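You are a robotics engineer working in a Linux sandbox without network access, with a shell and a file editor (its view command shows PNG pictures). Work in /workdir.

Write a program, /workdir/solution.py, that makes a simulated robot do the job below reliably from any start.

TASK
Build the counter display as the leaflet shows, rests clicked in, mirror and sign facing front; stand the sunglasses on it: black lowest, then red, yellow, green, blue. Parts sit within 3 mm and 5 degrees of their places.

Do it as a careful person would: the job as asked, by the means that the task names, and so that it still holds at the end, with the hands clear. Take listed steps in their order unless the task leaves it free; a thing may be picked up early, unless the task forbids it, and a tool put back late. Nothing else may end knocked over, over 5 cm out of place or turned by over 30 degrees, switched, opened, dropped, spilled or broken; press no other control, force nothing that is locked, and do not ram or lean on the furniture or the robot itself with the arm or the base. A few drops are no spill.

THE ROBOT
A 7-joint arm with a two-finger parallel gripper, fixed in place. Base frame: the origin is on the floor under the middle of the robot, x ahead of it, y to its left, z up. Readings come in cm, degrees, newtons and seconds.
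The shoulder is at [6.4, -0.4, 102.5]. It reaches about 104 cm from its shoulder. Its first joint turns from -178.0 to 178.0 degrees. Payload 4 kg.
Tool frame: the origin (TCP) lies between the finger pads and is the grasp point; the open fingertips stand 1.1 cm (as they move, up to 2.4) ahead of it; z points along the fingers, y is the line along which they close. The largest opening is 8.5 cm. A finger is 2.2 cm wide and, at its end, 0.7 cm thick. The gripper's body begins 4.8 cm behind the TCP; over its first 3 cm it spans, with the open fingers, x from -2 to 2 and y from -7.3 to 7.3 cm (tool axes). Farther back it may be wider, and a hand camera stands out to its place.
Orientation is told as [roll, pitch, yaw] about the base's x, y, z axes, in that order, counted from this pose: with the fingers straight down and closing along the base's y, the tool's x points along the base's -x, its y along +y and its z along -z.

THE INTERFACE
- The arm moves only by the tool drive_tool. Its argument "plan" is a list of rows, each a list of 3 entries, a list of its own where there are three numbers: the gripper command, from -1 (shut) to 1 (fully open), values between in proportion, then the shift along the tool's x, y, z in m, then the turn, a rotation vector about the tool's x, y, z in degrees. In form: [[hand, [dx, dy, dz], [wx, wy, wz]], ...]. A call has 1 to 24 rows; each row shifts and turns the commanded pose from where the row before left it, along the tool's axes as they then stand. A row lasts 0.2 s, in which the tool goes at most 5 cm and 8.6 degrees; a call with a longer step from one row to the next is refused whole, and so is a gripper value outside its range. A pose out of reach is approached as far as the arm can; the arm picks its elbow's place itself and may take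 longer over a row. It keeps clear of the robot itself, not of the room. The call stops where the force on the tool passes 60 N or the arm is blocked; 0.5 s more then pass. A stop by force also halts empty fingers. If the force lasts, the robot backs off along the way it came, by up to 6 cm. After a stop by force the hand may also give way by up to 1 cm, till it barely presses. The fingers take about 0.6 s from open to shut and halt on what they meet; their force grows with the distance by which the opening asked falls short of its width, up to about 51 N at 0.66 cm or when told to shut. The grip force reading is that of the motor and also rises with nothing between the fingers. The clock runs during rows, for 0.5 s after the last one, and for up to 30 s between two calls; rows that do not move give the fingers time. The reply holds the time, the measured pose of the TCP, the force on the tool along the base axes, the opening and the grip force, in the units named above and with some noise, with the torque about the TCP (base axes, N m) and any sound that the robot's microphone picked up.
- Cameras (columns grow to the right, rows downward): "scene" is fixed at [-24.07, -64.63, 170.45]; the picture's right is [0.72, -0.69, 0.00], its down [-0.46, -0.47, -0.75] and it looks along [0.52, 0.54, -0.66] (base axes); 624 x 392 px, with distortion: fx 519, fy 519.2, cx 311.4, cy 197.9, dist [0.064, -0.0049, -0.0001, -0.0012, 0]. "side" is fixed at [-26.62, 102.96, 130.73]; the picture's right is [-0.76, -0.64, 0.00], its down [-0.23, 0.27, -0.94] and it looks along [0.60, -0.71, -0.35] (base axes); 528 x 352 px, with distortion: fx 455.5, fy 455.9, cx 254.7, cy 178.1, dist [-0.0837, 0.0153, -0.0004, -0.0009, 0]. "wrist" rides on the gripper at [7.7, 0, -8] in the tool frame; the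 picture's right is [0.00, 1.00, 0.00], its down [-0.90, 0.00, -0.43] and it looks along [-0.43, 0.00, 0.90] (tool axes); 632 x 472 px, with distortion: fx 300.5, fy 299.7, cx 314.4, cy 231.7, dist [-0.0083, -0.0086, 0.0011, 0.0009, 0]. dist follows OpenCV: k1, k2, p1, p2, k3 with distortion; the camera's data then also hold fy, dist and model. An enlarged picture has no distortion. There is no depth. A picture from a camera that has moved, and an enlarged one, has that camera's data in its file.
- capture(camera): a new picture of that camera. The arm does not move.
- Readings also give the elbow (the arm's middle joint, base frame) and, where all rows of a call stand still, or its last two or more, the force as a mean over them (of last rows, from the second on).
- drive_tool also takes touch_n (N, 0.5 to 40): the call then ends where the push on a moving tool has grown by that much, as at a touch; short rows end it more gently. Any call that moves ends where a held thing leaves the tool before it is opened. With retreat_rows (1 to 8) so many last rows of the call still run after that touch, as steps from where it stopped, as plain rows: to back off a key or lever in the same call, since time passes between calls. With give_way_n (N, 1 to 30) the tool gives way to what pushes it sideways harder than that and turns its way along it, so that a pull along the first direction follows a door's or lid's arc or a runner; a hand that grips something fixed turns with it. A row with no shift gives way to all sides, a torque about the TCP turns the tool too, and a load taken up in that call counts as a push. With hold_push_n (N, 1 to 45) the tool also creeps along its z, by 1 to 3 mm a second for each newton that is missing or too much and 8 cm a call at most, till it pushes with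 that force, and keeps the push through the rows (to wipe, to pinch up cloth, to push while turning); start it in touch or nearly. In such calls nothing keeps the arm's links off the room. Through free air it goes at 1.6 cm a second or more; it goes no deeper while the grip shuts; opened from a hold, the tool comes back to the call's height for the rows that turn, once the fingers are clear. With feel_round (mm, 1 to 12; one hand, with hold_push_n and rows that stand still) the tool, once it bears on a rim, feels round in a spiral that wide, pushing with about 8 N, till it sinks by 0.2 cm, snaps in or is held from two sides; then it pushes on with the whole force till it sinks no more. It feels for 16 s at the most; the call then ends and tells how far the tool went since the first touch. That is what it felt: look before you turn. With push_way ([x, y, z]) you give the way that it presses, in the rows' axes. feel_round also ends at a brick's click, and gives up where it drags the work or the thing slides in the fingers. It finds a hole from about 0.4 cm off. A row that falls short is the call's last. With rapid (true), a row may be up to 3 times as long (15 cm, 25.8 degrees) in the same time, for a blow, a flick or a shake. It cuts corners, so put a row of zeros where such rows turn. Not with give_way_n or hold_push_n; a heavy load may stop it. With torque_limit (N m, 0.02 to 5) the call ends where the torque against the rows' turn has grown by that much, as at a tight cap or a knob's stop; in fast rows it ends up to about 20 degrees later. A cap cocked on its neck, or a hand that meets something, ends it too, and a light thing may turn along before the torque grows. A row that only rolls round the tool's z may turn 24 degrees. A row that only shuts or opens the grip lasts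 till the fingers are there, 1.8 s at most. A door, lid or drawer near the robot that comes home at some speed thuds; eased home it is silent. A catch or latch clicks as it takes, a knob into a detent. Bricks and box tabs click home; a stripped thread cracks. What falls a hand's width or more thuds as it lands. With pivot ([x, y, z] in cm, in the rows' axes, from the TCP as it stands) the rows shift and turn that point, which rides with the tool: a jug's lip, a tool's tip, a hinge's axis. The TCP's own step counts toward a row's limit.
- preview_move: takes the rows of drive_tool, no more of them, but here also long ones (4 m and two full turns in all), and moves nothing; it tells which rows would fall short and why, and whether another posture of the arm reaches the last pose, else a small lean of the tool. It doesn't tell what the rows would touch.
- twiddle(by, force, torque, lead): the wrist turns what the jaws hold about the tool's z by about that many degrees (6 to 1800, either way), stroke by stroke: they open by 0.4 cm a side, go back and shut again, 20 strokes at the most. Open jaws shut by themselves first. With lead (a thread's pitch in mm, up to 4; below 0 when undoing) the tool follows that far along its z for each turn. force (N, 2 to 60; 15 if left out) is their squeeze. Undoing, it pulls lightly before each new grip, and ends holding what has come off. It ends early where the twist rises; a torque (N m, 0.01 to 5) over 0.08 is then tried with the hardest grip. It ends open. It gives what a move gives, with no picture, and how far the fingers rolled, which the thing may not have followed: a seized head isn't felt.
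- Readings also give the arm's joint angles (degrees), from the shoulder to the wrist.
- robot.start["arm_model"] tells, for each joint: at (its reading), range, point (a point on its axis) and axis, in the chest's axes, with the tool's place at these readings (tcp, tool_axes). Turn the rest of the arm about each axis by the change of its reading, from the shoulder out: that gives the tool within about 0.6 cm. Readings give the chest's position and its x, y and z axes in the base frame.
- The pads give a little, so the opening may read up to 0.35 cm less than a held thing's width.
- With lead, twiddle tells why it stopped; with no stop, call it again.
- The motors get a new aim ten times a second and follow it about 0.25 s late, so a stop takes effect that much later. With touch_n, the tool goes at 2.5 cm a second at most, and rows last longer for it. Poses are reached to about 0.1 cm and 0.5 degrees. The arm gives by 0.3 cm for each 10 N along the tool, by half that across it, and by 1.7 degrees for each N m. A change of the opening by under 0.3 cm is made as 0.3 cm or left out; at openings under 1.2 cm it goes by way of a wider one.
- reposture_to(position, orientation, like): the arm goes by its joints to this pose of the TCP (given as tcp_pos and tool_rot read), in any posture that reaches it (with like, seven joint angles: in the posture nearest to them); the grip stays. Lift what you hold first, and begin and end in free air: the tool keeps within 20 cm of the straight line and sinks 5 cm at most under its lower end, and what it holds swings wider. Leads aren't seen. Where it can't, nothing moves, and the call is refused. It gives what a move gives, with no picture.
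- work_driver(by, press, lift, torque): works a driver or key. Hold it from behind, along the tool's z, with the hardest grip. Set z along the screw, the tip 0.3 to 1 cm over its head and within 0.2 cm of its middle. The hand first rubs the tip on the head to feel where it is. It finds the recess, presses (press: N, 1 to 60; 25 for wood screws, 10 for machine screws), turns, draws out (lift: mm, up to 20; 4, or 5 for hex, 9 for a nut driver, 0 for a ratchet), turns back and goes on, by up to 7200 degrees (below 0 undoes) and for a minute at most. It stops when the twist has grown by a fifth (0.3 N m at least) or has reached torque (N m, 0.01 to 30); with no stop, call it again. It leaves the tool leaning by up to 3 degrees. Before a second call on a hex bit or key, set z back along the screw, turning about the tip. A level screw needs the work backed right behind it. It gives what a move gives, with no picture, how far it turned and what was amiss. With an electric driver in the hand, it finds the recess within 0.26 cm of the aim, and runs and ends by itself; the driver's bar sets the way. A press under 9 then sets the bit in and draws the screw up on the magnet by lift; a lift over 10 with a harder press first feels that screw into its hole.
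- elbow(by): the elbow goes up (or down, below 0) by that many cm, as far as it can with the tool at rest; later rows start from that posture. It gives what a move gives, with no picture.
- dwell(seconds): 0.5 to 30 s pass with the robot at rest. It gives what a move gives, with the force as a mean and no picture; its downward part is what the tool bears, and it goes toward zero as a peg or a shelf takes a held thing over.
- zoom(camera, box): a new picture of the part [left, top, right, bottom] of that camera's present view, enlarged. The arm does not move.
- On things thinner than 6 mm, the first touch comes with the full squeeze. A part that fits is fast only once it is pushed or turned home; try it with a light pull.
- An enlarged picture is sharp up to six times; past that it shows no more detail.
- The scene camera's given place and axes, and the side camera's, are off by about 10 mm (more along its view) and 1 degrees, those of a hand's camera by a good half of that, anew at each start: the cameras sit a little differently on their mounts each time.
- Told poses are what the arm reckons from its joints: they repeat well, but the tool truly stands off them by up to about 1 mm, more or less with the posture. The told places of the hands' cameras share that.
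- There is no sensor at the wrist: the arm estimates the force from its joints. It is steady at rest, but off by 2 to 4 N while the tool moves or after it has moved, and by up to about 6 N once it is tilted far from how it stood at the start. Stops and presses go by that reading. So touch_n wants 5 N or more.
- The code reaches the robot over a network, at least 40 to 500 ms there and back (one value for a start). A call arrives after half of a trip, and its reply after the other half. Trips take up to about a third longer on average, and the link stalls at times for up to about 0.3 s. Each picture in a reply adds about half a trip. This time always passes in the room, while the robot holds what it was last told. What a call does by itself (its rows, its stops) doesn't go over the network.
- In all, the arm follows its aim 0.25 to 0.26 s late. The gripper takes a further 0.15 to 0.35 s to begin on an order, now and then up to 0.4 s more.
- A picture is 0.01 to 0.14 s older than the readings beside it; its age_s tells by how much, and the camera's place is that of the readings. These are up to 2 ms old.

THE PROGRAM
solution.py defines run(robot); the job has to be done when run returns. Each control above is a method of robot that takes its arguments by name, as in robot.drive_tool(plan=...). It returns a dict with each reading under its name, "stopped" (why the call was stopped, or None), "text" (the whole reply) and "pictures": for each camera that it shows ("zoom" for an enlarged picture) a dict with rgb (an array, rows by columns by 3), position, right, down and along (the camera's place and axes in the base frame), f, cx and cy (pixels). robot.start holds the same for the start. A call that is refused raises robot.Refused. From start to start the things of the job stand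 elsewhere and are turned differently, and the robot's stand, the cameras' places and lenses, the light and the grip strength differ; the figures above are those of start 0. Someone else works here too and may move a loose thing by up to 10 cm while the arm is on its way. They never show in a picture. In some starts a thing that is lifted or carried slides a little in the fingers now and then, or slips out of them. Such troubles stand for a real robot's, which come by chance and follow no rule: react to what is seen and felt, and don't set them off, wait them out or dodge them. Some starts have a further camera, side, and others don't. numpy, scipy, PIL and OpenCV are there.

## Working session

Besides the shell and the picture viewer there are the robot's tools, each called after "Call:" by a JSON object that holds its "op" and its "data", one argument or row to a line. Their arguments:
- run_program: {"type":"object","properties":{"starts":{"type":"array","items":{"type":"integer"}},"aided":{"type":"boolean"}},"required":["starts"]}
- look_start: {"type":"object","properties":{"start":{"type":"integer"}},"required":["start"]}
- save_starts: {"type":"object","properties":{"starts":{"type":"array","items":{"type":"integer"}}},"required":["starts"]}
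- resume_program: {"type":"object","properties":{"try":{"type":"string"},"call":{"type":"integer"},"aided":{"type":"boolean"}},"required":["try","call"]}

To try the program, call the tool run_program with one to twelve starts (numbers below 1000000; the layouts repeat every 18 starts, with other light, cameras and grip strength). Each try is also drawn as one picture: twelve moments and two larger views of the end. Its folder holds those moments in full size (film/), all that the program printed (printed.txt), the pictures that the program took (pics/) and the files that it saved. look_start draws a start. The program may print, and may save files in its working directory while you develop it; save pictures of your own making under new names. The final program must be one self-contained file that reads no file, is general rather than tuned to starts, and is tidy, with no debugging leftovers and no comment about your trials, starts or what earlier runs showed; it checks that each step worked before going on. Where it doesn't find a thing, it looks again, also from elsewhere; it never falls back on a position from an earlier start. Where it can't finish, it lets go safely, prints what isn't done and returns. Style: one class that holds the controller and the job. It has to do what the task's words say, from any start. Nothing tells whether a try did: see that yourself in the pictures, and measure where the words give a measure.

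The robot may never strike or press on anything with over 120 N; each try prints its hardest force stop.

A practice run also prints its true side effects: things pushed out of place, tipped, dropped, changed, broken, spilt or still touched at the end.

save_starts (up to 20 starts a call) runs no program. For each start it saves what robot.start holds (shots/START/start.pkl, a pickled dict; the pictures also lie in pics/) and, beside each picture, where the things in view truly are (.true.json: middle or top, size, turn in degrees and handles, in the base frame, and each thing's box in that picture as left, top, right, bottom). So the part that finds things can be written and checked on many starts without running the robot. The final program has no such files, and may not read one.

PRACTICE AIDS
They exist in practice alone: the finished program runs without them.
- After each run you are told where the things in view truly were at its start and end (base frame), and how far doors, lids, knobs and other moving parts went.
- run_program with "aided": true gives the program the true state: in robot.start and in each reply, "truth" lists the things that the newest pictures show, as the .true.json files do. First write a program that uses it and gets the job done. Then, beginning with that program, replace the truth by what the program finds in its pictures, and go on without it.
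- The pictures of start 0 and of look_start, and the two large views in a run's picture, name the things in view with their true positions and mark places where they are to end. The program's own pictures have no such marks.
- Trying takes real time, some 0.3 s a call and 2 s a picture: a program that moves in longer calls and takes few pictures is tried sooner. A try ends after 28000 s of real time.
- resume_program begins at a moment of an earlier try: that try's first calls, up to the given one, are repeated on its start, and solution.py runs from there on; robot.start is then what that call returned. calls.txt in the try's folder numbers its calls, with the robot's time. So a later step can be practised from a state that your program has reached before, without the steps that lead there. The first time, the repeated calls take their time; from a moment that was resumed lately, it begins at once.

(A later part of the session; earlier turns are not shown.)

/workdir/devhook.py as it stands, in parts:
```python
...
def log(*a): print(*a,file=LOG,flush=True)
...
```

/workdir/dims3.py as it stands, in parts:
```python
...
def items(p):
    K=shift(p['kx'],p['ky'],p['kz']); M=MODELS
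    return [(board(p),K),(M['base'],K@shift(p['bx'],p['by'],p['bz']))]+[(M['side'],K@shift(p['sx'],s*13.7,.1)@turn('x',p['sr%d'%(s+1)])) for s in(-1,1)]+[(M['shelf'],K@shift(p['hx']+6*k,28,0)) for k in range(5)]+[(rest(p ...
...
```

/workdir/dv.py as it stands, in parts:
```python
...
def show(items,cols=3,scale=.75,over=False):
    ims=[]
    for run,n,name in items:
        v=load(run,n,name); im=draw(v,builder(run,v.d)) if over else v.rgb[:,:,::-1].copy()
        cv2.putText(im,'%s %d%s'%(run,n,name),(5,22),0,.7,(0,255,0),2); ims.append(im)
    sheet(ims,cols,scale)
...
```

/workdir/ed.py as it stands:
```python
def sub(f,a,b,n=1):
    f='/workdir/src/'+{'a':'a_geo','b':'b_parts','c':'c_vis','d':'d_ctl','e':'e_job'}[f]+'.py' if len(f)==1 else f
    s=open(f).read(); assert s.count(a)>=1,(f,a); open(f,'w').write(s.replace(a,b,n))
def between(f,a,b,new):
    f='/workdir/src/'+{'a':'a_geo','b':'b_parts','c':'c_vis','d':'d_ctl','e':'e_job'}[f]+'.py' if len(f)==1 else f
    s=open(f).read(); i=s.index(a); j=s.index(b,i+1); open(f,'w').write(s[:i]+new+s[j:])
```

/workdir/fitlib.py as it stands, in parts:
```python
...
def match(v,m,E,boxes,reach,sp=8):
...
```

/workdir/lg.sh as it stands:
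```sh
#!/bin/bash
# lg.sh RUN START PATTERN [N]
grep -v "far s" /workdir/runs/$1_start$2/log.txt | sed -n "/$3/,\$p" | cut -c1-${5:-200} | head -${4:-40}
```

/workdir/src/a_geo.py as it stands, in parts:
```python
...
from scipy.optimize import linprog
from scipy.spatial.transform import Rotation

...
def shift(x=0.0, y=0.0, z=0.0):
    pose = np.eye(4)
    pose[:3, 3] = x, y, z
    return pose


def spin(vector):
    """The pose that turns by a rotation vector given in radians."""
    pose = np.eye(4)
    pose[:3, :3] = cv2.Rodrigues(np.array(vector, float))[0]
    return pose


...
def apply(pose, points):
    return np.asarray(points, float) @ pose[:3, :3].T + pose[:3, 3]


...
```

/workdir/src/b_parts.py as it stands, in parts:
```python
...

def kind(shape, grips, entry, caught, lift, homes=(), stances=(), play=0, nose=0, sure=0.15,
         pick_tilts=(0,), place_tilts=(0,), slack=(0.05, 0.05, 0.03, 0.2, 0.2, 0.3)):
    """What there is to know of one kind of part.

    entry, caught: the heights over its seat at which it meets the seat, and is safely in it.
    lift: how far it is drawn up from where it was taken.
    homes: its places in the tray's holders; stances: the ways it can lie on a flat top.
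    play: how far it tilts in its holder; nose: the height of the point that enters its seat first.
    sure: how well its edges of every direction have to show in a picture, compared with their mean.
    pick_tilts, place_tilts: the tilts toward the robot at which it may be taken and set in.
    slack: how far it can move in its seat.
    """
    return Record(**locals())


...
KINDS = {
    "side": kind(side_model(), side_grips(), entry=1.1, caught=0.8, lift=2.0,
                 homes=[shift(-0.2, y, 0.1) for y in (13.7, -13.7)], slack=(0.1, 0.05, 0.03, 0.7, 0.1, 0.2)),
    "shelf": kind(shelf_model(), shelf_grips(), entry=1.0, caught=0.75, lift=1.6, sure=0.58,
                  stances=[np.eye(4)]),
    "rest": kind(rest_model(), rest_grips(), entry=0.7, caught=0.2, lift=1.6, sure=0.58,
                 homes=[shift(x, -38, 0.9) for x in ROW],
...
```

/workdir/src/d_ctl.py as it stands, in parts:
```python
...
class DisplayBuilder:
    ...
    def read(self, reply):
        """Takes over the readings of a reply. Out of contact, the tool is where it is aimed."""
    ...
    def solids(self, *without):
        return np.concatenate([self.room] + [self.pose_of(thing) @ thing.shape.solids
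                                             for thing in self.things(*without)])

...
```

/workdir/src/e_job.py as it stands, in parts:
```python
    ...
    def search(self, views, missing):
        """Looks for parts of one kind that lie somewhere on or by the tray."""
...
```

View /workdir/v/a.png

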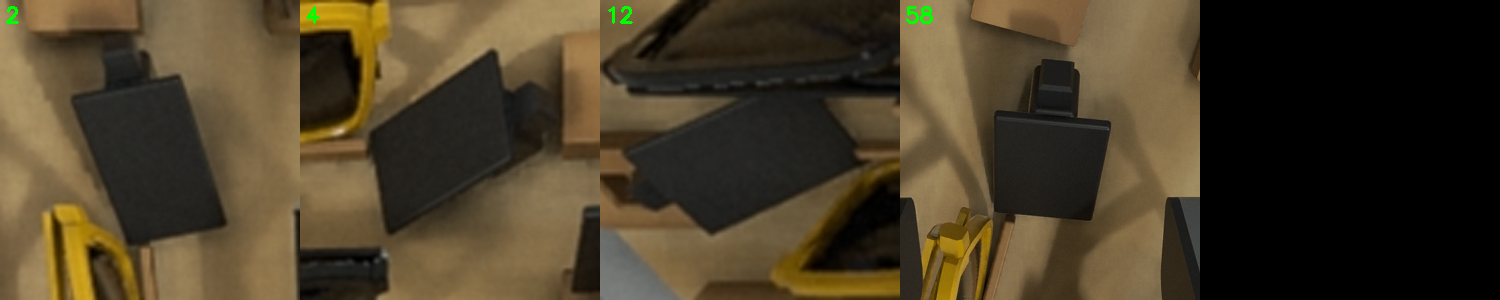

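```bash
cd /workdir && for r in 3 8 13; do echo == $r; grep -n -B6 -A14 "left the tool" runs/029_start$r/log.txt | grep -v "far s" | cut -c1-210; done; grep -B3 -A1 "left the" runs/029_start*/moves.txt | cut -c1-190
```

```text
== 3
390-   seated True 0.64/0.44 693 [0.05 -0.02 0.06 | -0.2 2.0 -0.7] TRUE[-0.23  0.03  0.  ] y-90 t2
391-MOVE t717 c471 glasses 2 from [8.69 -25.21 0.03 | 0.1 3.8 0.3] grip 1.3 [ 0.25 -3.6   3.75] dir [ 0.  0. -1.] cam [-0. -1.  0.] tilts 2 3 cost 0.0 
392-   v83 t722 c473 q [ -6  58  13  49 -11  76 -74] w 2.95
393-   seen glasses True 0.64/0.35 466 [0.17 0.01 0.02 | 0.1 -0.3 -0.7] TRUE[-0.3   0.08  0.03] y-90 t6
394-   picked True w 1.27 F [-1.2  0.6 -0.6]
395:   ! t729.9 [69.5, -11.38, 95.1] [-1.9, 1.0, 0.4] w 0.0 ['stopped in row 5: the held thing left the tool; the commanded pose is now t']
396-   v84 t735 c481 q [-22  49   4  45 -25  91 -66] w 3.0
397-   v85 t737 c483 q [  9  15  20 117 -31  19 -54] w 3.0
398-   v86 t742 c486 q [  25   40   17   71   14   66 -106] w 3.0
399-  stock not glasses False 0.05/0.01 39 [0.11 0.00 0.00 | 0.0 0.1 -0.5] 
400-  stock not glasses False 0.10/0.03 810 [-0.04 -0.10 0.01 | -0.0 -0.1 0.4] 
401-  stock not glasses False 0.06/0.02 711 [0.09 0.10 0.01 | 0.1 -0.5 -1.4] 
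402-STOCK False 3 v86
403-  stock glasses yellow None 
404-   v87 t744 c488 q [  4  38  13  56   1  90 -84] w 3.0
405-   v88 t748 c490 q [  45   36   12   56   11   89 -124] w 3.0
406-   v89 t752 c492 q [-78  13 -52 111  -6  44  31] w 3.0
407-   v90 t758 c495 q [ 41  38 -40  75  50  72 -88] w 3.0
408-   v91 t764 c498 q [ 29  53 -20  29   8  96  51] w 3.0
409-   v92 t768 c500 q [-19  20 -25  84  -6  67  87] w 3.0
== 8
174-   lowered left -0.04 F [ 0.  -0.4  3.1] lat [-0.01  0.05]
175-MOVE t257 c185 shelf 4 from [-3.00 29.00 0.00 | 0.0 0.0 0.0] grip 3 [0.   0.   0.15] dir [ 0.  0. -1.] cam [-0. -1.  0.] tilts 0 0 cost 0.0 
176-   v40 t258 c187 q [  43   55   18   60  -16   67 -116] w 4.6
177-   seen shelf True 0.66/0.62 0.66/0.62 300 [0.12 0.04 0.06 | -0.1 0.0 179.2] TRUE[-0.06  0.03 -0.06] y-91 t0
178-   v41 t263 c191 q [  43   59   18   62  -17   60 -117] w 4.6
179-   seen shelf True 0.57/0.51 0.56/0.50 228 [-0.07 -0.06 0.05 | -0.1 -0.1 -179.7] TRUE[-0.05  0.09 -0.06] y-91 t0
180:   ! t266.9 [57.31, 36.57, 79.04] [0.0, -0.6, -1.4] w 1.92 ['stopped in row 5: the held thing left the tool; the commanded pose is now t']
181-   picked True w 1.92 F [ 0.  -0.6 -1.4]
182-   v42 t270 c195 q [ 13  52  19  44 -15  86 -90] w 0.0
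183-   disp True 0.74 739 [-0.00 0.01 0.00 | 0.0 0.0 0.1] TRUE[-0.05 -0.01 -0.05] y-90 t0 TRUE[ 0.04 -0.03 -0.03] y-90 t0
186-   held False 0.08/0.03 0.08/0.05 645 [0.00 0.00 0.00 | 0.0 0.0 -0.0] slid [-0.13 -1.26 -0.10 | 11.8 0.6 -1.8] TRUE[-4.74 -0.02 -6.06] y-90 t0
187-   v43 t279 c201 q [ -5  42  10  59 -30  80 -73] w 3.0
188-   v44 t281 c203 q [ 50  19  40 115 -16  19 -91] w 3.0
189-   v45 t284 c205 q [  40   62   38   31   -6   97 -108] w 3.0
190-STOCK False 3 v45
191-  stock shelf  None 
192-   v46 t288 c207 q [  2  42  33  53 -12  91 -66] w 3.0
193-   v47 t291 c209 q [  51   30   36   71    0   80 -108] w 3.0
194-   v48 t295 c211 q [-60  16 -17 102 -18  51  52] w 3.0
== 13
105-MOVE t209 c112 shelf 1 from [8.55 28.05 -0.07 | -0.1 -0.2 -0.2] grip 3 [0.   0.   0.53] dir [ 0.    0.34 -0.94] cam [-0. -1. -0.] tilts 0 0 cost 2.0 
106-   v25 t215 c114 q [  20   73    9   23  -28   79 -104] w 4.64
107-   seen shelf True 0.71/0.65 0.71/0.65 241 [0.00 -0.01 0.04 | -0.4 0.1 -179.7] TRUE[-0.11 -0.14  0.02] y-90 t0
108-   v26 t219 c116 q [  21   76    8   24  -28   74 -103] w 4.64
109-   seen shelf True 0.65/0.54 0.64/0.54 296 [-0.08 -0.03 0.03 | 0.0 0.0 -179.6] TRUE[-0.14 -0.12 -0.01] y-90 t0
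110-   picked True w 3.0 F [-1.7  0.2 -1.3]
111:   ! t224.7 [67.3, 33.16, 90.63] [0.3, 0.7, 0.0] w 0.0 ['stopped in row 5: the held thing left the tool; the commanded pose is now t']
112-   v27 t230 c123 q [ 20  41   8  61 -27  69 -98] w 3.0
113-   v28 t233 c125 q [  71   35   35   90    6   38 -140] w 3.0
114-   v29 t235 c127 q [  52   59   26   28   -4   91 -127] w 3.0
115-STOCK True 3 v29
116-  stock shelf  [5.18 27.87 0.07 | -0.1 -0.1 -0.8] TRUE[-0.1  -0.08 -0.07] y-91 t0
117-MOVE t235 c127 shelf 1 from [5.18 27.87 0.07 | -0.1 -0.1 -0.8] grip 3 [0.   0.   0.34] dir [ 0.    0.17 -0.98] cam [-0. -1. -0.] tilts 0 0 cost 0.8 
118-   v30 t241 c129 q [  26   70   12   27  -21   80 -110] w 4.6
119-   seen shelf True 0.66/0.61 0.66/0.61 253 [-0.00 -0.01 -0.01 | -0.2 0.1 -179.9] TRUE[-0.13 -0.07 -0.06] y-91 t0
120-   v31 t248 c133 q [  27   73   12   29  -21   75 -110] w 4.6
121-   seen shelf True 0.67/0.58 0.67/0.58 285 [-0.06 -0.00 -0.00 | 0.0 0.1 -179.8] TRUE[-0.15 -0.07 -0.05] y-91 t0
122-   picked True w 3.0 F [ 0.2  0.6 -1.5]
123-   v32 t256 c137 q [  9  42  12  81 -20  60 -80] w 3.0
124-   disp True 0.73 722 [-0.01 0.01 -0.01 | 0.0 0.0 -0.0] TRUE[-0.07 -0.07  0.01] y-90 t0 TRUE[-0.13 -0.08  0.04] y-90 t0
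--
161-MOVE t307 c178 shelf 3 from [-13.65 25.66 0.13 | -0.0 -0.1 -0.7] grip 0.26 [-1.37  0.    0.98] dir [ 0.  0. -1.] cam [-0. -1.  0.] tilts 0 0 cost 19.0 stage [0.00 29.00 0.00 | 0.0 0.0 0.0]
162-   v40 t314 c180 q [  45   45   15   81  -12   56 -118] w 1.88
163-   seen shelf True 0.65/0.53 0.65/0.53 249 [-0.02 -0.01 -0.04 | 0.0 0.0 -180.0] TRUE[-0.16 -0.07 -0.09] y-91 t0
164-   v41 t320 c184 q [  45   49   14   83  -14   50 -118] w 1.88
165-   seen shelf True 0.67/0.49 0.67/0.49 234 [-0.01 -0.03 -0.01 | 0.0 -0.1 -180.0] TRUE[-0.17 -0.04 -0.07] y-91 t0
166-   picked True w 0.29 F [-0.7  1.1 -1.4]
167:   ! t326.0 [63.96, 36.72, 81.41] [-0.5, 1.1, -1.1] w 0.0 ['stopped in row 9: the held thing left the tool; the commanded pose is now t']
168-   v42 t332 c191 q [  23   40    7   64  -26   66 -101] w 3.0
169-   v43 t334 c193 q [  74   35   33   87    7   40 -144] w 3.0
170-   v44 t337 c195 q [  60   62   28   28    2   92 -133] w 3.0
171-STOCK True 3 v44
172-  stock shelf  [1.25 28.98 0.03 | -0.0 -0.0 0.5] TRUE[-0.07 -0.1  -0.03] y-89 t0
173-MOVE t337 c195 shelf 3 from [1.25 28.98 0.03 | -0.0 -0.0 0.5] grip 3 [0.   0.   0.15] dir [ 0.  0. -1.] cam [-0. -1.  0.] tilts 0 0 cost 0.0 
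174-   v45 t343 c197 q [  34   70   15   26  -14   85 -117] w 4.6
175-   seen shelf True 0.67/0.61 0.67/0.61 240 [0.01 -0.01 0.01 | -0.0 0.0 -179.9] TRUE[-0.12 -0.09 -0.03] y-89 t0
176-   v46 t347 c199 q [  34   72   15   31  -14   78 -116] w 4.6
177-   seen shelf True 0.61/0.53 0.46/0.37 216 [-0.10 -0.02 0.02 | -0.0 -0.0 -179.7] TRUE[-0.11 -0.06 -0.02] y-89 t0
178-   picked True w 3.0 F [-0.5  0.4 -1. ]
179-   v47 t355 c203 q [ 12  53  15  46 -12  82 -91] w 3.0
180-   disp True 0.70 854 [-0.01 -0.02 0.01 | 0.0 0.0 0.0] TRUE[-0.06 -0.07 -0.02] y-90 t0 TRUE[-0.18 -0.1   0.  ] y-90 t0
runs/029_start13/moves.txt-115 drive_ 8 touch_n t218.8 [73.92, 34.85, 77.6] [-0.5, -20.3, 90.0] F [-1.4, 0.3, 0.1] w 4.64 
runs/029_start13/moves.txt-117 drive_ 2 t221.0 [73.92, 34.84, 77.64] [-0.5, -20.3, 90.0] F [-1.2, 0.8, 0.0] w 3.0 
runs/029_start13/moves.txt-118 drive_ 5 touch_n t222.8 [73.87, 34.84, 79.21] [-0.5, -20.3, 90.0] F [-1.7, 0.2, -1.3] w 3.0 
runs/029_start13/moves.txt:119 drive_ 16 t224.7 [67.3, 33.16, 90.63] [-0.6, -20.3, 90.0] F [0.3, 0.7, 0.0] w 0.0 stopped in row 5: the held thing left the tool; th
runs/029_start13/moves.txt-120 drive_ 2 t226.3 [67.31, 33.13, 90.67] [-0.5, -20.3, 90.0] F [-0.9, 0.9, -1.5] w 3.0 
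--
runs/029_start13/moves.txt-183 drive_ 2 t319.6 [50.22, 33.33, 78.42] [-0.1, 0.2, 89.1] F [-1.3, -0.3, -1.5] w 1.88 
runs/029_start13/moves.txt-185 drive_ 2 t321.7 [50.22, 33.33, 78.4] [-0.1, 0.1, 89.1] F [-1.4, -0.5, -1.6] w 0.29 
runs/029_start13/moves.txt-186 drive_ 5 touch_n t323.6 [50.19, 33.3, 79.98] [-0.1, 0.2, 89.1] F [-0.7, 1.1, -1.4] w 0.29 
runs/029_start13/moves.txt:187 drive_ 9 t326.0 [63.96, 36.72, 81.41] [0.2, -0.1, 90.2] F [-0.5, 1.1, -1.1] w 0.0 stopped in row 9: the held thing left the tool; th
runs/029_start13/moves.txt-188 drive_ 2 t327.9 [63.98, 36.74, 81.4] [0.1, -0.1, 90.2] F [0.3, 1.1, -0.7] w 3.0 
--
runs/029_start3/moves.txt-474 drive_ 8 touch_n t724.7 [69.46, -11.38, 80.02] [1.3, 0.0, 89.4] F [-0.7, 0.7, 1.0] w 2.95 
runs/029_start3/moves.txt-475 drive_ 2 t726.3 [69.46, -11.39, 80.03] [1.3, 0.0, 89.4] F [-0.5, 0.6, 1.1] w 1.27 
runs/029_start3/moves.txt-476 drive_ 7 touch_n t728.3 [69.51, -11.38, 82.65] [1.3, 0.0, 89.4] F [-1.2, 0.6, -0.6] w 1.27 
runs/029_start3/moves.txt:477 drive_ 15 t729.9 [69.5, -11.38, 95.1] [1.5, -0.1, 89.3] F [-1.9, 1.0, 0.4] w 0.0 stopped in row 5: the held thing left the tool; th
runs/029_start3/moves.txt-478 drive_ 2 t731.3 [69.51, -11.37, 95.14] [1.5, -0.1, 89.3] F [-1.4, 0.8, 0.6] w 3.0 
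--
runs/029_start8/moves.txt-189 drive_ 2 t262.2 [57.38, 36.59, 77.43] [-0.1, -0.5, 89.2] F [-0.2, -1.0, -0.1] w 4.6 
runs/029_start8/moves.txt-190 drive_ 2 t263.2 [57.37, 36.6, 77.38] [-0.2, 0.0, 88.8] F [0.1, -0.4, -0.8] w 4.6 
runs/029_start8/moves.txt-192 drive_ 2 t265.4 [57.35, 36.58, 77.43] [-0.2, 0.0, 88.8] F [-0.1, -0.7, -0.6] w 3.0 
runs/029_start8/moves.txt:193 drive_ 5 touch_n t266.9 [57.31, 36.57, 79.04] [-0.2, 0.0, 88.8] F [0.0, -0.6, -1.4] w 1.92 stopped in row 5: the held thing left the tool; th
runs/029_start8/moves.txt-194 drive_ 15 t270.5 [69.74, 7.59, 95.03] [0.1, 0.2, 89.8] F [-0.2, 0.3, -0.9] w 0.0 
```

```bash
cd /workdir && cat > t.py <<'E'
exec(open('/workdir/dv.py').read())
show([('029/3',n,'') for n in (83,84,85,86,87,89)],3,.85)
E
python3 t.py
```

```text
(no output)
```

View /workdir/v/a.png

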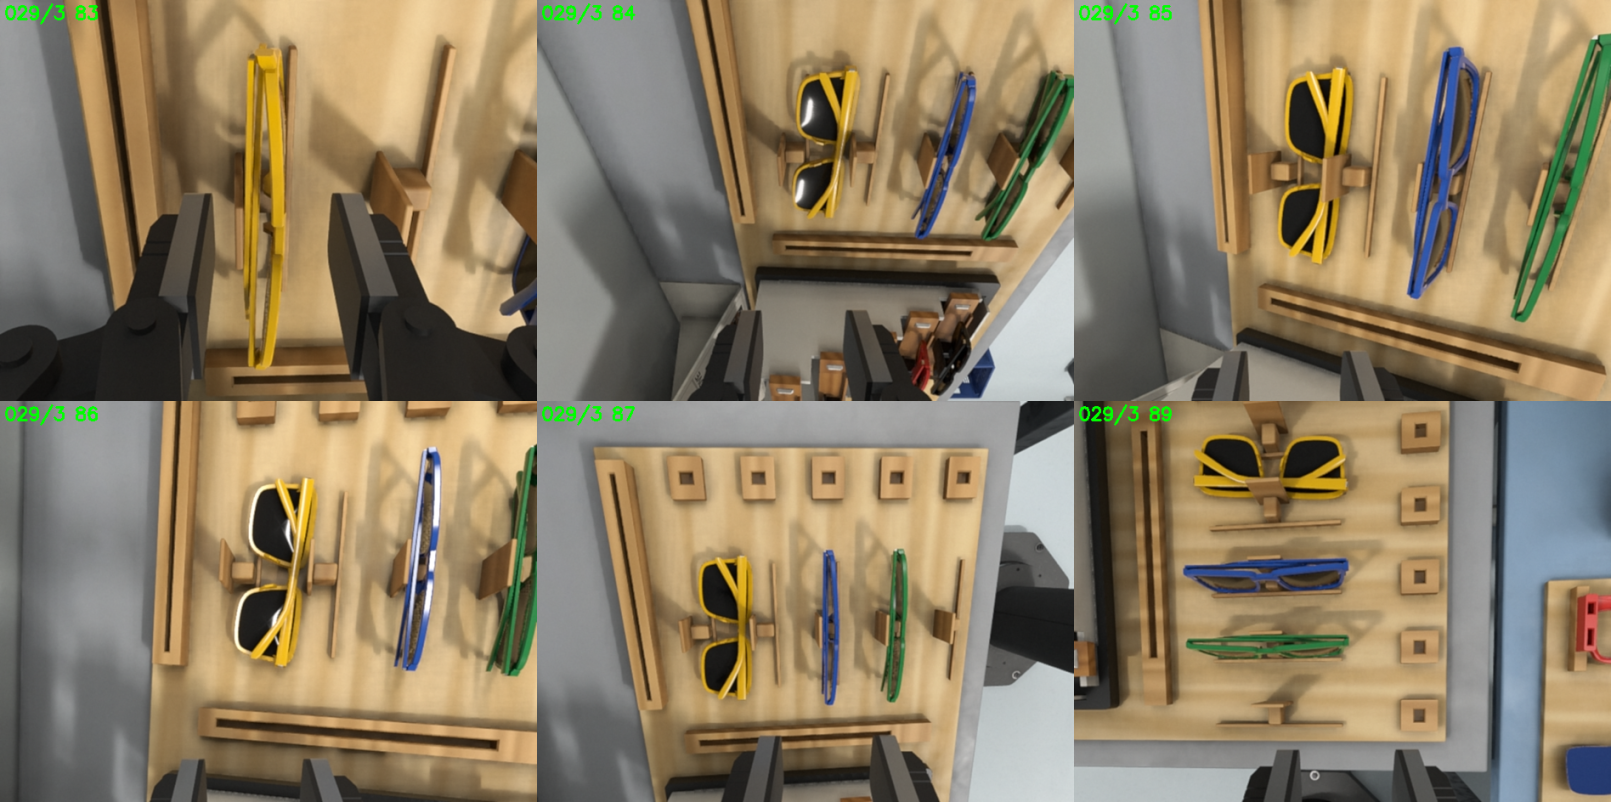

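```bash
cd /workdir
cat > st.py <<'E'
import sys,re,glob,collections
D=collections.defaultdict(list)
for f in sorted(glob.glob('/workdir/runs/%s_start*/log.txt'%sys.argv[1])):
    k=None
    for l in open(f):
        m=re.match(r'MOVE t\d+ c\d+ (\w+) (\d)',l)
        if m: k=m[1]+('*' if 'stage' in l else '')
        m=re.search(r'(lowered|threaded \w+) left (\S+)',l)
        if m: D[k].append(float(m[2]))
for k,v in D.items(): print(k,len(v),*sorted(v))
E
python3 st.py 029; for r in 1 8; do ./lg.sh 029 $r "MOVE.*glasses 0" 200 190 | grep -v "disp\|   v\|seen\|picked" | head -32; done
```

```text
side 12 -0.05 -0.04 -0.03 -0.02 -0.01 -0.0 0.05 0.05 0.07 0.1 0.65 0.75
shelf 30 -0.06 -0.04 -0.04 -0.04 -0.04 -0.03 -0.02 -0.02 -0.01 -0.01 -0.01 0.0 0.0 0.0 0.0 -0.0 -0.0 0.01 0.01 0.01 0.02 0.02 0.02 0.02 0.02 0.02 0.04 0.04 0.04 0.07
rest 37 0.12 0.13 0.14 0.15 0.17 0.17 0.17 0.17 0.17 0.17 0.17 0.17 0.17 0.17 0.17 0.18 0.18 0.18 0.18 0.18 0.19 0.19 0.19 0.19 0.19 0.19 0.2 0.2 0.2 0.2 0.21 0.22 0.22 0.22 0.23 0.23 0.25
rest* 2 0.02 0.07
sign 5 -0.12 -0.08 -0.06 -0.04 -0.02
mirror 5 1.58 2.02 2.11 2.15 2.24
glasses 22 -0.11 -0.11 -0.03 -0.03 -0.03 -0.02 -0.02 -0.01 -0.01 -0.01 -0.01 0.0 -0.0 -0.0 0.02 0.02 0.02 0.04 0.04 0.06 0.07 0.34
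shelf* 1 -0.04
MOVE t737 c460 glasses 0 from [2.71 -25.16 -0.04 | -0.0 3.8 -0.3] grip 1.3 [ 0.25 -3.6   3.75] dir [ 0.  0. -1.] cam [-0. -1.  0.] tilts 2 3 cost 0.0 
   held True 0.58/0.36 0.59/0.37 700 [0.18 0.10 0.06 | 0.7 -1.9 -0.2] slid [0.16 0.11 0.12 | 0.3 -1.7 -0.1] TRUE[-0.29 -0.02  0.04] y-90 t4
   held True 0.55/0.35 0.55/0.36 771 [0.01 0.01 0.02 | 0.2 0.1 0.1] slid [0.02 -0.12 0.06 | -0.8 -0.1 0.1] TRUE[-0.27 -0.01  0.05] y-91 t3
   lowered left 0.04 F [ 0.7 -1.4 -0.5] lat [-0.08  0.01]
   seated True 0.59/0.42 833 [0.02 -0.12 0.05 | -0.1 2.5 -0.8] TRUE[-0.27  0.07 -0.02] y-91 t4
MOVE t768 c483 glasses 1 from [-15.24 -25.15 0.05 | -0.0 3.3 -0.1] grip 1.3 [ 0.25 -3.6   3.75] dir [ 0.  0. -1.] cam [-0. -1.  0.] tilts 2 3 cost 0.0 
   held True 0.61/0.46 0.62/0.47 684 [0.14 -0.01 0.00 | 0.1 0.1 -1.5] slid [0.15 -0.01 0.00 | 0.3 -0.1 -1.5] TRUE[-0.25  0.07 -0.05] y-92 t2
   held True 0.59/0.41 0.60/0.41 747 [0.02 0.08 0.03 | 0.4 -0.4 0.1] slid [0.01 0.09 0.05 | 0.2 -0.3 0.0] TRUE[-0.31  0.1   0.  ] y-90 t3
   lowered left 0.06 F [1.6 1.6 0.7] lat [0.04 0.02]
   seated True 0.63/0.47 838 [0.03 -0.01 0.06 | 0.3 1.7 0.1] TRUE[-0.22  0.04 -0.02] y-90 t2
MOVE t799 c507 glasses 2 from [8.73 -25.20 0.02 | 0.1 3.4 -0.1] grip 1.3 [ 0.25 -3.6   3.75] dir [ 0.  0. -1.] cam [-0. -1.  0.] tilts 2 3 cost 0.0 
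   held True 0.61/0.48 0.61/0.42 691 [0.12 0.08 0.05 | 0.6 -0.5 -0.2] slid [0.09 0.10 0.08 | 0.2 -0.2 -0.3] TRUE[-0.3   0.04 -0.03] y-90 t3
   held True 0.60/0.43 0.59/0.40 770 [-0.04 -0.00 -0.01 | -0.2 0.3 -0.1] slid [-0.02 -0.05 -0.01 | -0.8 -0.0 -0.1] TRUE[-0.24  0.   -0.04] y-90 t3
   lowered left 0.04 F [-2.1 -1.   4.9] lat [0.11 0.04]
   seated True 0.65/0.49 838 [0.16 0.02 0.04 | 0.0 0.3 0.1] TRUE[-0.24  0.14 -0.04] y-90 t1
MOVE t832 c532 glasses 3 from [-9.31 -25.19 0.02 | 0.0 4.1 -0.3] grip 1.3 [ 0.25 -3.6   3.75] dir [ 0.  0. -1.] cam [-0. -1.  0.] tilts 2 3 cost 0.0 
   held True 0.62/0.46 0.62/0.48 674 [0.12 0.04 0.00 | 0.1 -0.0 -1.4] slid [0.10 0.08 0.00 | 0.4 0.2 -1.4] TRUE[-0.28  0.13 -0.05] y-91 t3
   held True 0.60/0.46 0.59/0.41 773 [0.06 0.05 0.02 | 0.3 -1.0 0.1] slid [0.06 0.05 0.05 | -0.2 -0.9 0.0] TRUE[-0.25  0.05 -0.03] y-90 t3
   lowered left 0.02 F [ 0.  -0.1  1.4] lat [-0.03  0.03]
   seated True 0.66/0.52 831 [-0.03 0.04 0.02 | 0.3 3.0 -0.2] TRUE[-0.25  0.07  0.  ] y-90 t4
MOVE t862 c554 glasses 4 from [-3.28 -25.17 -0.04 | 0.0 3.5 -0.2] grip 0.4 [-0.23  3.    4.52] dir [ 0.  0. -1.] cam [-0. -1.  0.] tilts 2 7 cost 9.5 
   held True 0.64/0.44 0.64/0.45 570 [0.02 -0.07 0.00 | -0.2 -0.4 -1.6] slid [0.04 -0.10 -0.02 | -0.1 -0.6 -1.5] TRUE[-0.21  0.12  0.02] y-91 t7
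   held True 0.60/0.40 0.60/0.41 629 [0.05 0.05 -0.00 | 0.2 -0.5 -0.3] slid [0.02 0.06 0.00 | 0.1 -0.2 -0.3] TRUE[-0.33  0.11 -0.02] y-90 t7
   lowered left -0.11 F [ 1.1 -2.1  9.4] lat [-0.02  0.11]
   seated True 0.57/0.37 768 [-0.07 0.03 0.04 | -0.5 -0.8 -0.8] TRUE[-0.3   0.11 -0.01] y-90 t0
   seated True 0.72/0.68 243 [-0.17 -0.03 -0.02 | -0.4 0.2 -0.2] TRUE[-0.15  0.11 -0.03] y-91 t0
   seated True 0.76/0.74 352 [-0.22 0.04 0.05 | -0.1 0.1 -0.0] TRUE[ 0.03  0.1  -0.04] y-91 t0
   seated True 0.78/0.65 413 [-0.02 -0.00 0.18 | 0.6 0.3 0.3] TRUE[ 0.    0.09 -0.08] y-91 t0
   seated True 0.73/0.60 442 [-0.05 -0.01 -0.09 | -0.4 -0.6 0.4] TRUE[-0.06  0.14 -0.08] y-91 t0
   seated True 0.77/0.62 533 [-0.00 0.02 0.11 | -0.1 -0.6 0.2] TRUE[-0.01  0.18 -0.09] y-91 t0
   seated True 0.74/0.69 487 [-0.03 0.02 0.06 | -0.1 -0.9 0.3] TRUE[ 0.01  0.13 -0.08] y-91 t0
   seated True 0.64/0.62 539 [-0.09 0.04 0.07 | -0.1 -0.8 0.2] TRUE[-0.05  0.17 -0.08] y-91 t0
MOVE t615 c452 glasses 0 from [2.74 -25.17 -0.07 | -0.1 4.6 -0.3] grip 1.3 [ 0.25 -3.6   3.75] dir [ 0.  0. -1.] cam [-0. -1.  0.] tilts 2 3 cost 0.0 
   held True 0.55/0.47 0.57/0.49 493 [0.07 0.07 0.06 | 0.6 -0.1 0.2] slid [0.11 -0.00 0.17 | 0.4 -0.3 -0.3] TRUE[-0.27 -0.07  0.05] y-89 t3
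   held True 0.52/0.44 0.53/0.45 547 [-0.02 -0.04 0.02 | -0.1 0.3 0.0] slid [0.03 -0.12 0.06 | -0.5 -0.3 -0.5] TRUE[-0.2  -0.03  0.03] y-90 t3
   lowered left -0.03 F [-0.1 -0.6  5. ] lat [ 0.12 -0.01]
   seated True 0.57/0.43 824 [0.11 -0.12 0.03 | -0.2 0.8 -0.9] TRUE[-0.23  0.06 -0.02] y-91 t1
MOVE t647 c475 glasses 1 from [-15.20 -25.13 0.04 | 0.1 3.4 -0.2] grip 1.3 [ 0.25 -3.6   3.75] dir [ 0.  0. -1.] cam [-0. -1.  0.] tilts 2 3 cost 0.0 
   held True 0.58/0.53 0.60/0.56 505 [0.17 0.04 -0.00 | -0.0 -0.4 -1.3] slid [0.17 0.06 -0.01 | 0.0 -0.2 -1.5] TRUE[-0.22  0.02  0.01] y-90 t4
   held True 0.56/0.50 0.57/0.50 586 [-0.03 0.01 -0.01 | -0.1 -0.4 0.4] slid [-0.03 0.03 -0.02 | 0.0 -0.4 0.5] TRUE[-0.19 -0.02  0.04] y-89 t3
   lowered left -0.00 F [-1.7  0.5  4. ] lat [0.01 0.02]
   seated True 0.63/0.48 808 [0.16 -0.01 0.03 | -0.1 0.5 -0.0] TRUE[-0.28  0.02 -0.04] y-90 t2
MOVE t673 c497 glasses 2 from [8.74 -25.19 -0.01 | 0.2 3.9 -0.0] grip 1.3 [ 0.25 -3.6   3.75] dir [ 0.  0. -1.] cam [-0. -1.  0.] tilts 2 3 cost 0.0 
   held True 0.56/0.51 0.58/0.52 557 [0.15 0.02 0.08 | 0.4 -1.2 0.4] slid [0.14 -0.01 0.13 | -0.0 -1.3 0.2] TRUE[-0.29  0.01 -0.04] y-90 t5
   held True 0.57/0.51 0.57/0.51 621 [-0.02 -0.07 -0.06 | -0.6 -0.1 -0.1] slid [-0.02 -0.06 -0.07 | -0.4 -0.2 0.0] TRUE[-0.21  0.03 -0.05] y-90 t3
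   lowered left -0.02 F [-0.1 -0.6  3.8] lat [ 0.03 -0.02]
   seated True 0.64/0.53 808 [0.16 0.35 0.03 | 0.3 0.3 -1.4] TRUE[-0.28  0.03 -0.03] y-91 t1
MOVE t701 c519 glasses 3 from [-9.30 -25.16 -0.00 | 0.1 4.6 -0.2] grip 1.3 [ 0.25 -3.6   3.75] dir [ 0.  0. -1.] cam [-0. -1.  0.] tilts 2 3 cost 0.0 
   held True 0.59/0.54 0.60/0.55 557 [0.20 0.02 0.03 | 0.1 -0.5 -1.2] slid [0.17 0.02 0.05 | -0.1 -0.3 -1.2] TRUE[-0.24 -0.06  0.05] y-91 t3
   held True 0.58/0.49 0.58/0.49 600 [0.06 -0.03 0.02 | -0.1 -0.7 -0.0] slid [0.02 -0.05 0.05 | -0.5 -0.2 -0.1] TRUE[-0.28  0.03  0.01] y-90 t3
   lowered left -0.01 F [-0.5  0.6  4.6] lat [-0.02  0.02]
   seated True 0.61/0.52 751 [0.04 0.02 0.01 | 0.4 2.2 -0.2] TRUE[-0.32  0.06 -0.02] y-90 t4
MOVE t730 c543 glasses 4 from [-3.27 -25.17 -0.08 | 0.1 4.1 -0.2] grip 0.4 [-0.23 -3.    4.52] dir [ 0.  0. -1.] cam [ 0. -1.  0.] tilts 2 7 cost 9.1 
   held True 0.58/0.56 0.61/0.57 464 [0.00 0.02 0.07 | 0.3 -0.8 0.8] slid [-0.07 -0.03 0.11 | -0.2 -0.2 0.7] TRUE[-0.27 -0.02 -0.03] y-90 t7
   held True 0.56/0.53 0.58/0.55 485 [0.07 0.00 0.04 | 0.0 -0.5 0.1] slid [-0.01 -0.06 0.09 | -0.6 0.1 -0.2] TRUE[-0.3  -0.01  0.01] y-90 t6
   lowered left 0.34 F [-0.7 -0.5  0.5] lat [0.   0.09]
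   seated True 0.59/0.52 606 [-0.03 0.11 0.02 | -0.0 3.5 -0.9] TRUE[-0.25  0.03 -0.01] y-90 t5
   seated True 0.74/0.71 256 [-0.17 0.01 0.17 | 0.1 0.2 -0.0] TRUE[-0.02  0.01  0.01] y-90 t0
   seated True 0.76/0.71 362 [-0.17 0.03 0.06 | 0.1 0.2 0.0] TRUE[0.02 0.02 0.01] y-90 t0
   seated True 0.79/0.66 403 [-0.06 0.01 0.08 | 0.2 0.7 0.1] TRUE[ 0.04 -0.   -0.04] y-90 t0
   seated True 0.72/0.61 482 [0.02 0.02 0.16 | 0.7 -0.3 0.2] TRUE[ 0.09  0.   -0.03] y-90 t0
   seated True 0.79/0.64 534 [0.01 0.04 0.11 | 0.4 0.0 0.2] TRUE[ 0.08 -0.01 -0.05] y-90 t0
   seated True 0.74/0.70 491 [-0.06 0.00 0.12 | 0.2 -1.4 0.3] TRUE[ 0.04  0.02 -0.04] y-90 t0
   seated True 0.71/0.70 536 [-0.05 0.03 0.06 | 0.2 -0.4 0.1] TRUE[ 0.02 -0.   -0.03] y-90 t0
```

```bash
cd /workdir && python3 - <<'E'
from ed import *
sub('a','from scipy.spatial.transform import Rotation','from scipy.spatial import ConvexHull\nfrom scipy.spatial.transform import Rotation')
sub('b','''def kind(shape, grips, entry, caught, lift, homes=(), stances=(), play=0,''','''def stances_of(shape):
    """The poses in which a shape lies steadily on a level top, its centre over the origin."""
    points = shape.edges.reshape(-1, 3)
    centre = np.average(shape.solids[:, :3, 3], 0, np.abs(np.linalg.det(shape.solids)))
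    poses = []
    for *normal, offset in ConvexHull(points).equations:
        pose = spin(Rotation.align_vectors([(0, 0, -1)], [normal])[0].as_rotvec()) @ shift(*-centre)
        height = -offset - centre @ normal
        x, y, z = apply(pose, points).T
        foot = cv2.convexHull(np.float32([x, y]).T[z < 0.02 - height])
        if cv2.pointPolygonTest(foot, (0, 0), True) > 0.12 * height and all(pose[2, :3] @ other[2, :3] < 0.97
                                                                            for other in poses):
            poses.append(shift(0, 0, height) @ pose)
    return poses


def kind(shape, grips, entry, caught, lift, homes=(), stances=(), play=0,''')
sub('b','entry=0.7, caught=0.2,','entry=0.7, caught=0.38,')
E
cat > t.py <<'E'
exec(open('/workdir/dv.py').read())
for k,v in KINDS.items():
    print(k); 
    for p in stances_of(v.shape): print('  up',p[2,:3],'h0 %.2f'%p[2,3], 'top %.2f'%apply(p,v.shape.edges)[...,2].max())
E
python3 t.py
```

```text
side
  up [0. 1. 0.] h0 0.30 top 0.60
  up [ 0. -1.  0.] h0 0.30 top 0.60
shelf
  up [0. 0. 1.] h0 0.00 top 1.50
  up [-1.  0.  0.] h0 1.50 top 3.00
  up [1. 0. 0.] h0 1.50 top 3.00
  up [-0.21  0.   -0.98] h0 1.20 top 1.52
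rest
  up [0.43 0.9  0.  ] h0 0.94 top 2.61
  up [-1.  0.  0.] h0 0.98 top 1.96
  up [ 0.43 -0.9   0.  ] h0 0.94 top 2.61
  up [ 0.8   0.   -0.59] h0 1.91 top 2.69
  up [1. 0. 0.] h0 0.98 top 1.96
sign
  up [1. 0. 0.] h0 0.15 top 0.30
  up [-1.  0.  0.] h0 0.15 top 0.30
mirror
  up [1. 0. 0.] h0 0.15 top 0.30
  up [-1.  0.  0.] h0 0.15 top 0.30
glasses
  up [1.   0.   0.01] h0 0.52 top 1.54
  up [-0.98  0.    0.21] h0 0.20 top 1.72
```

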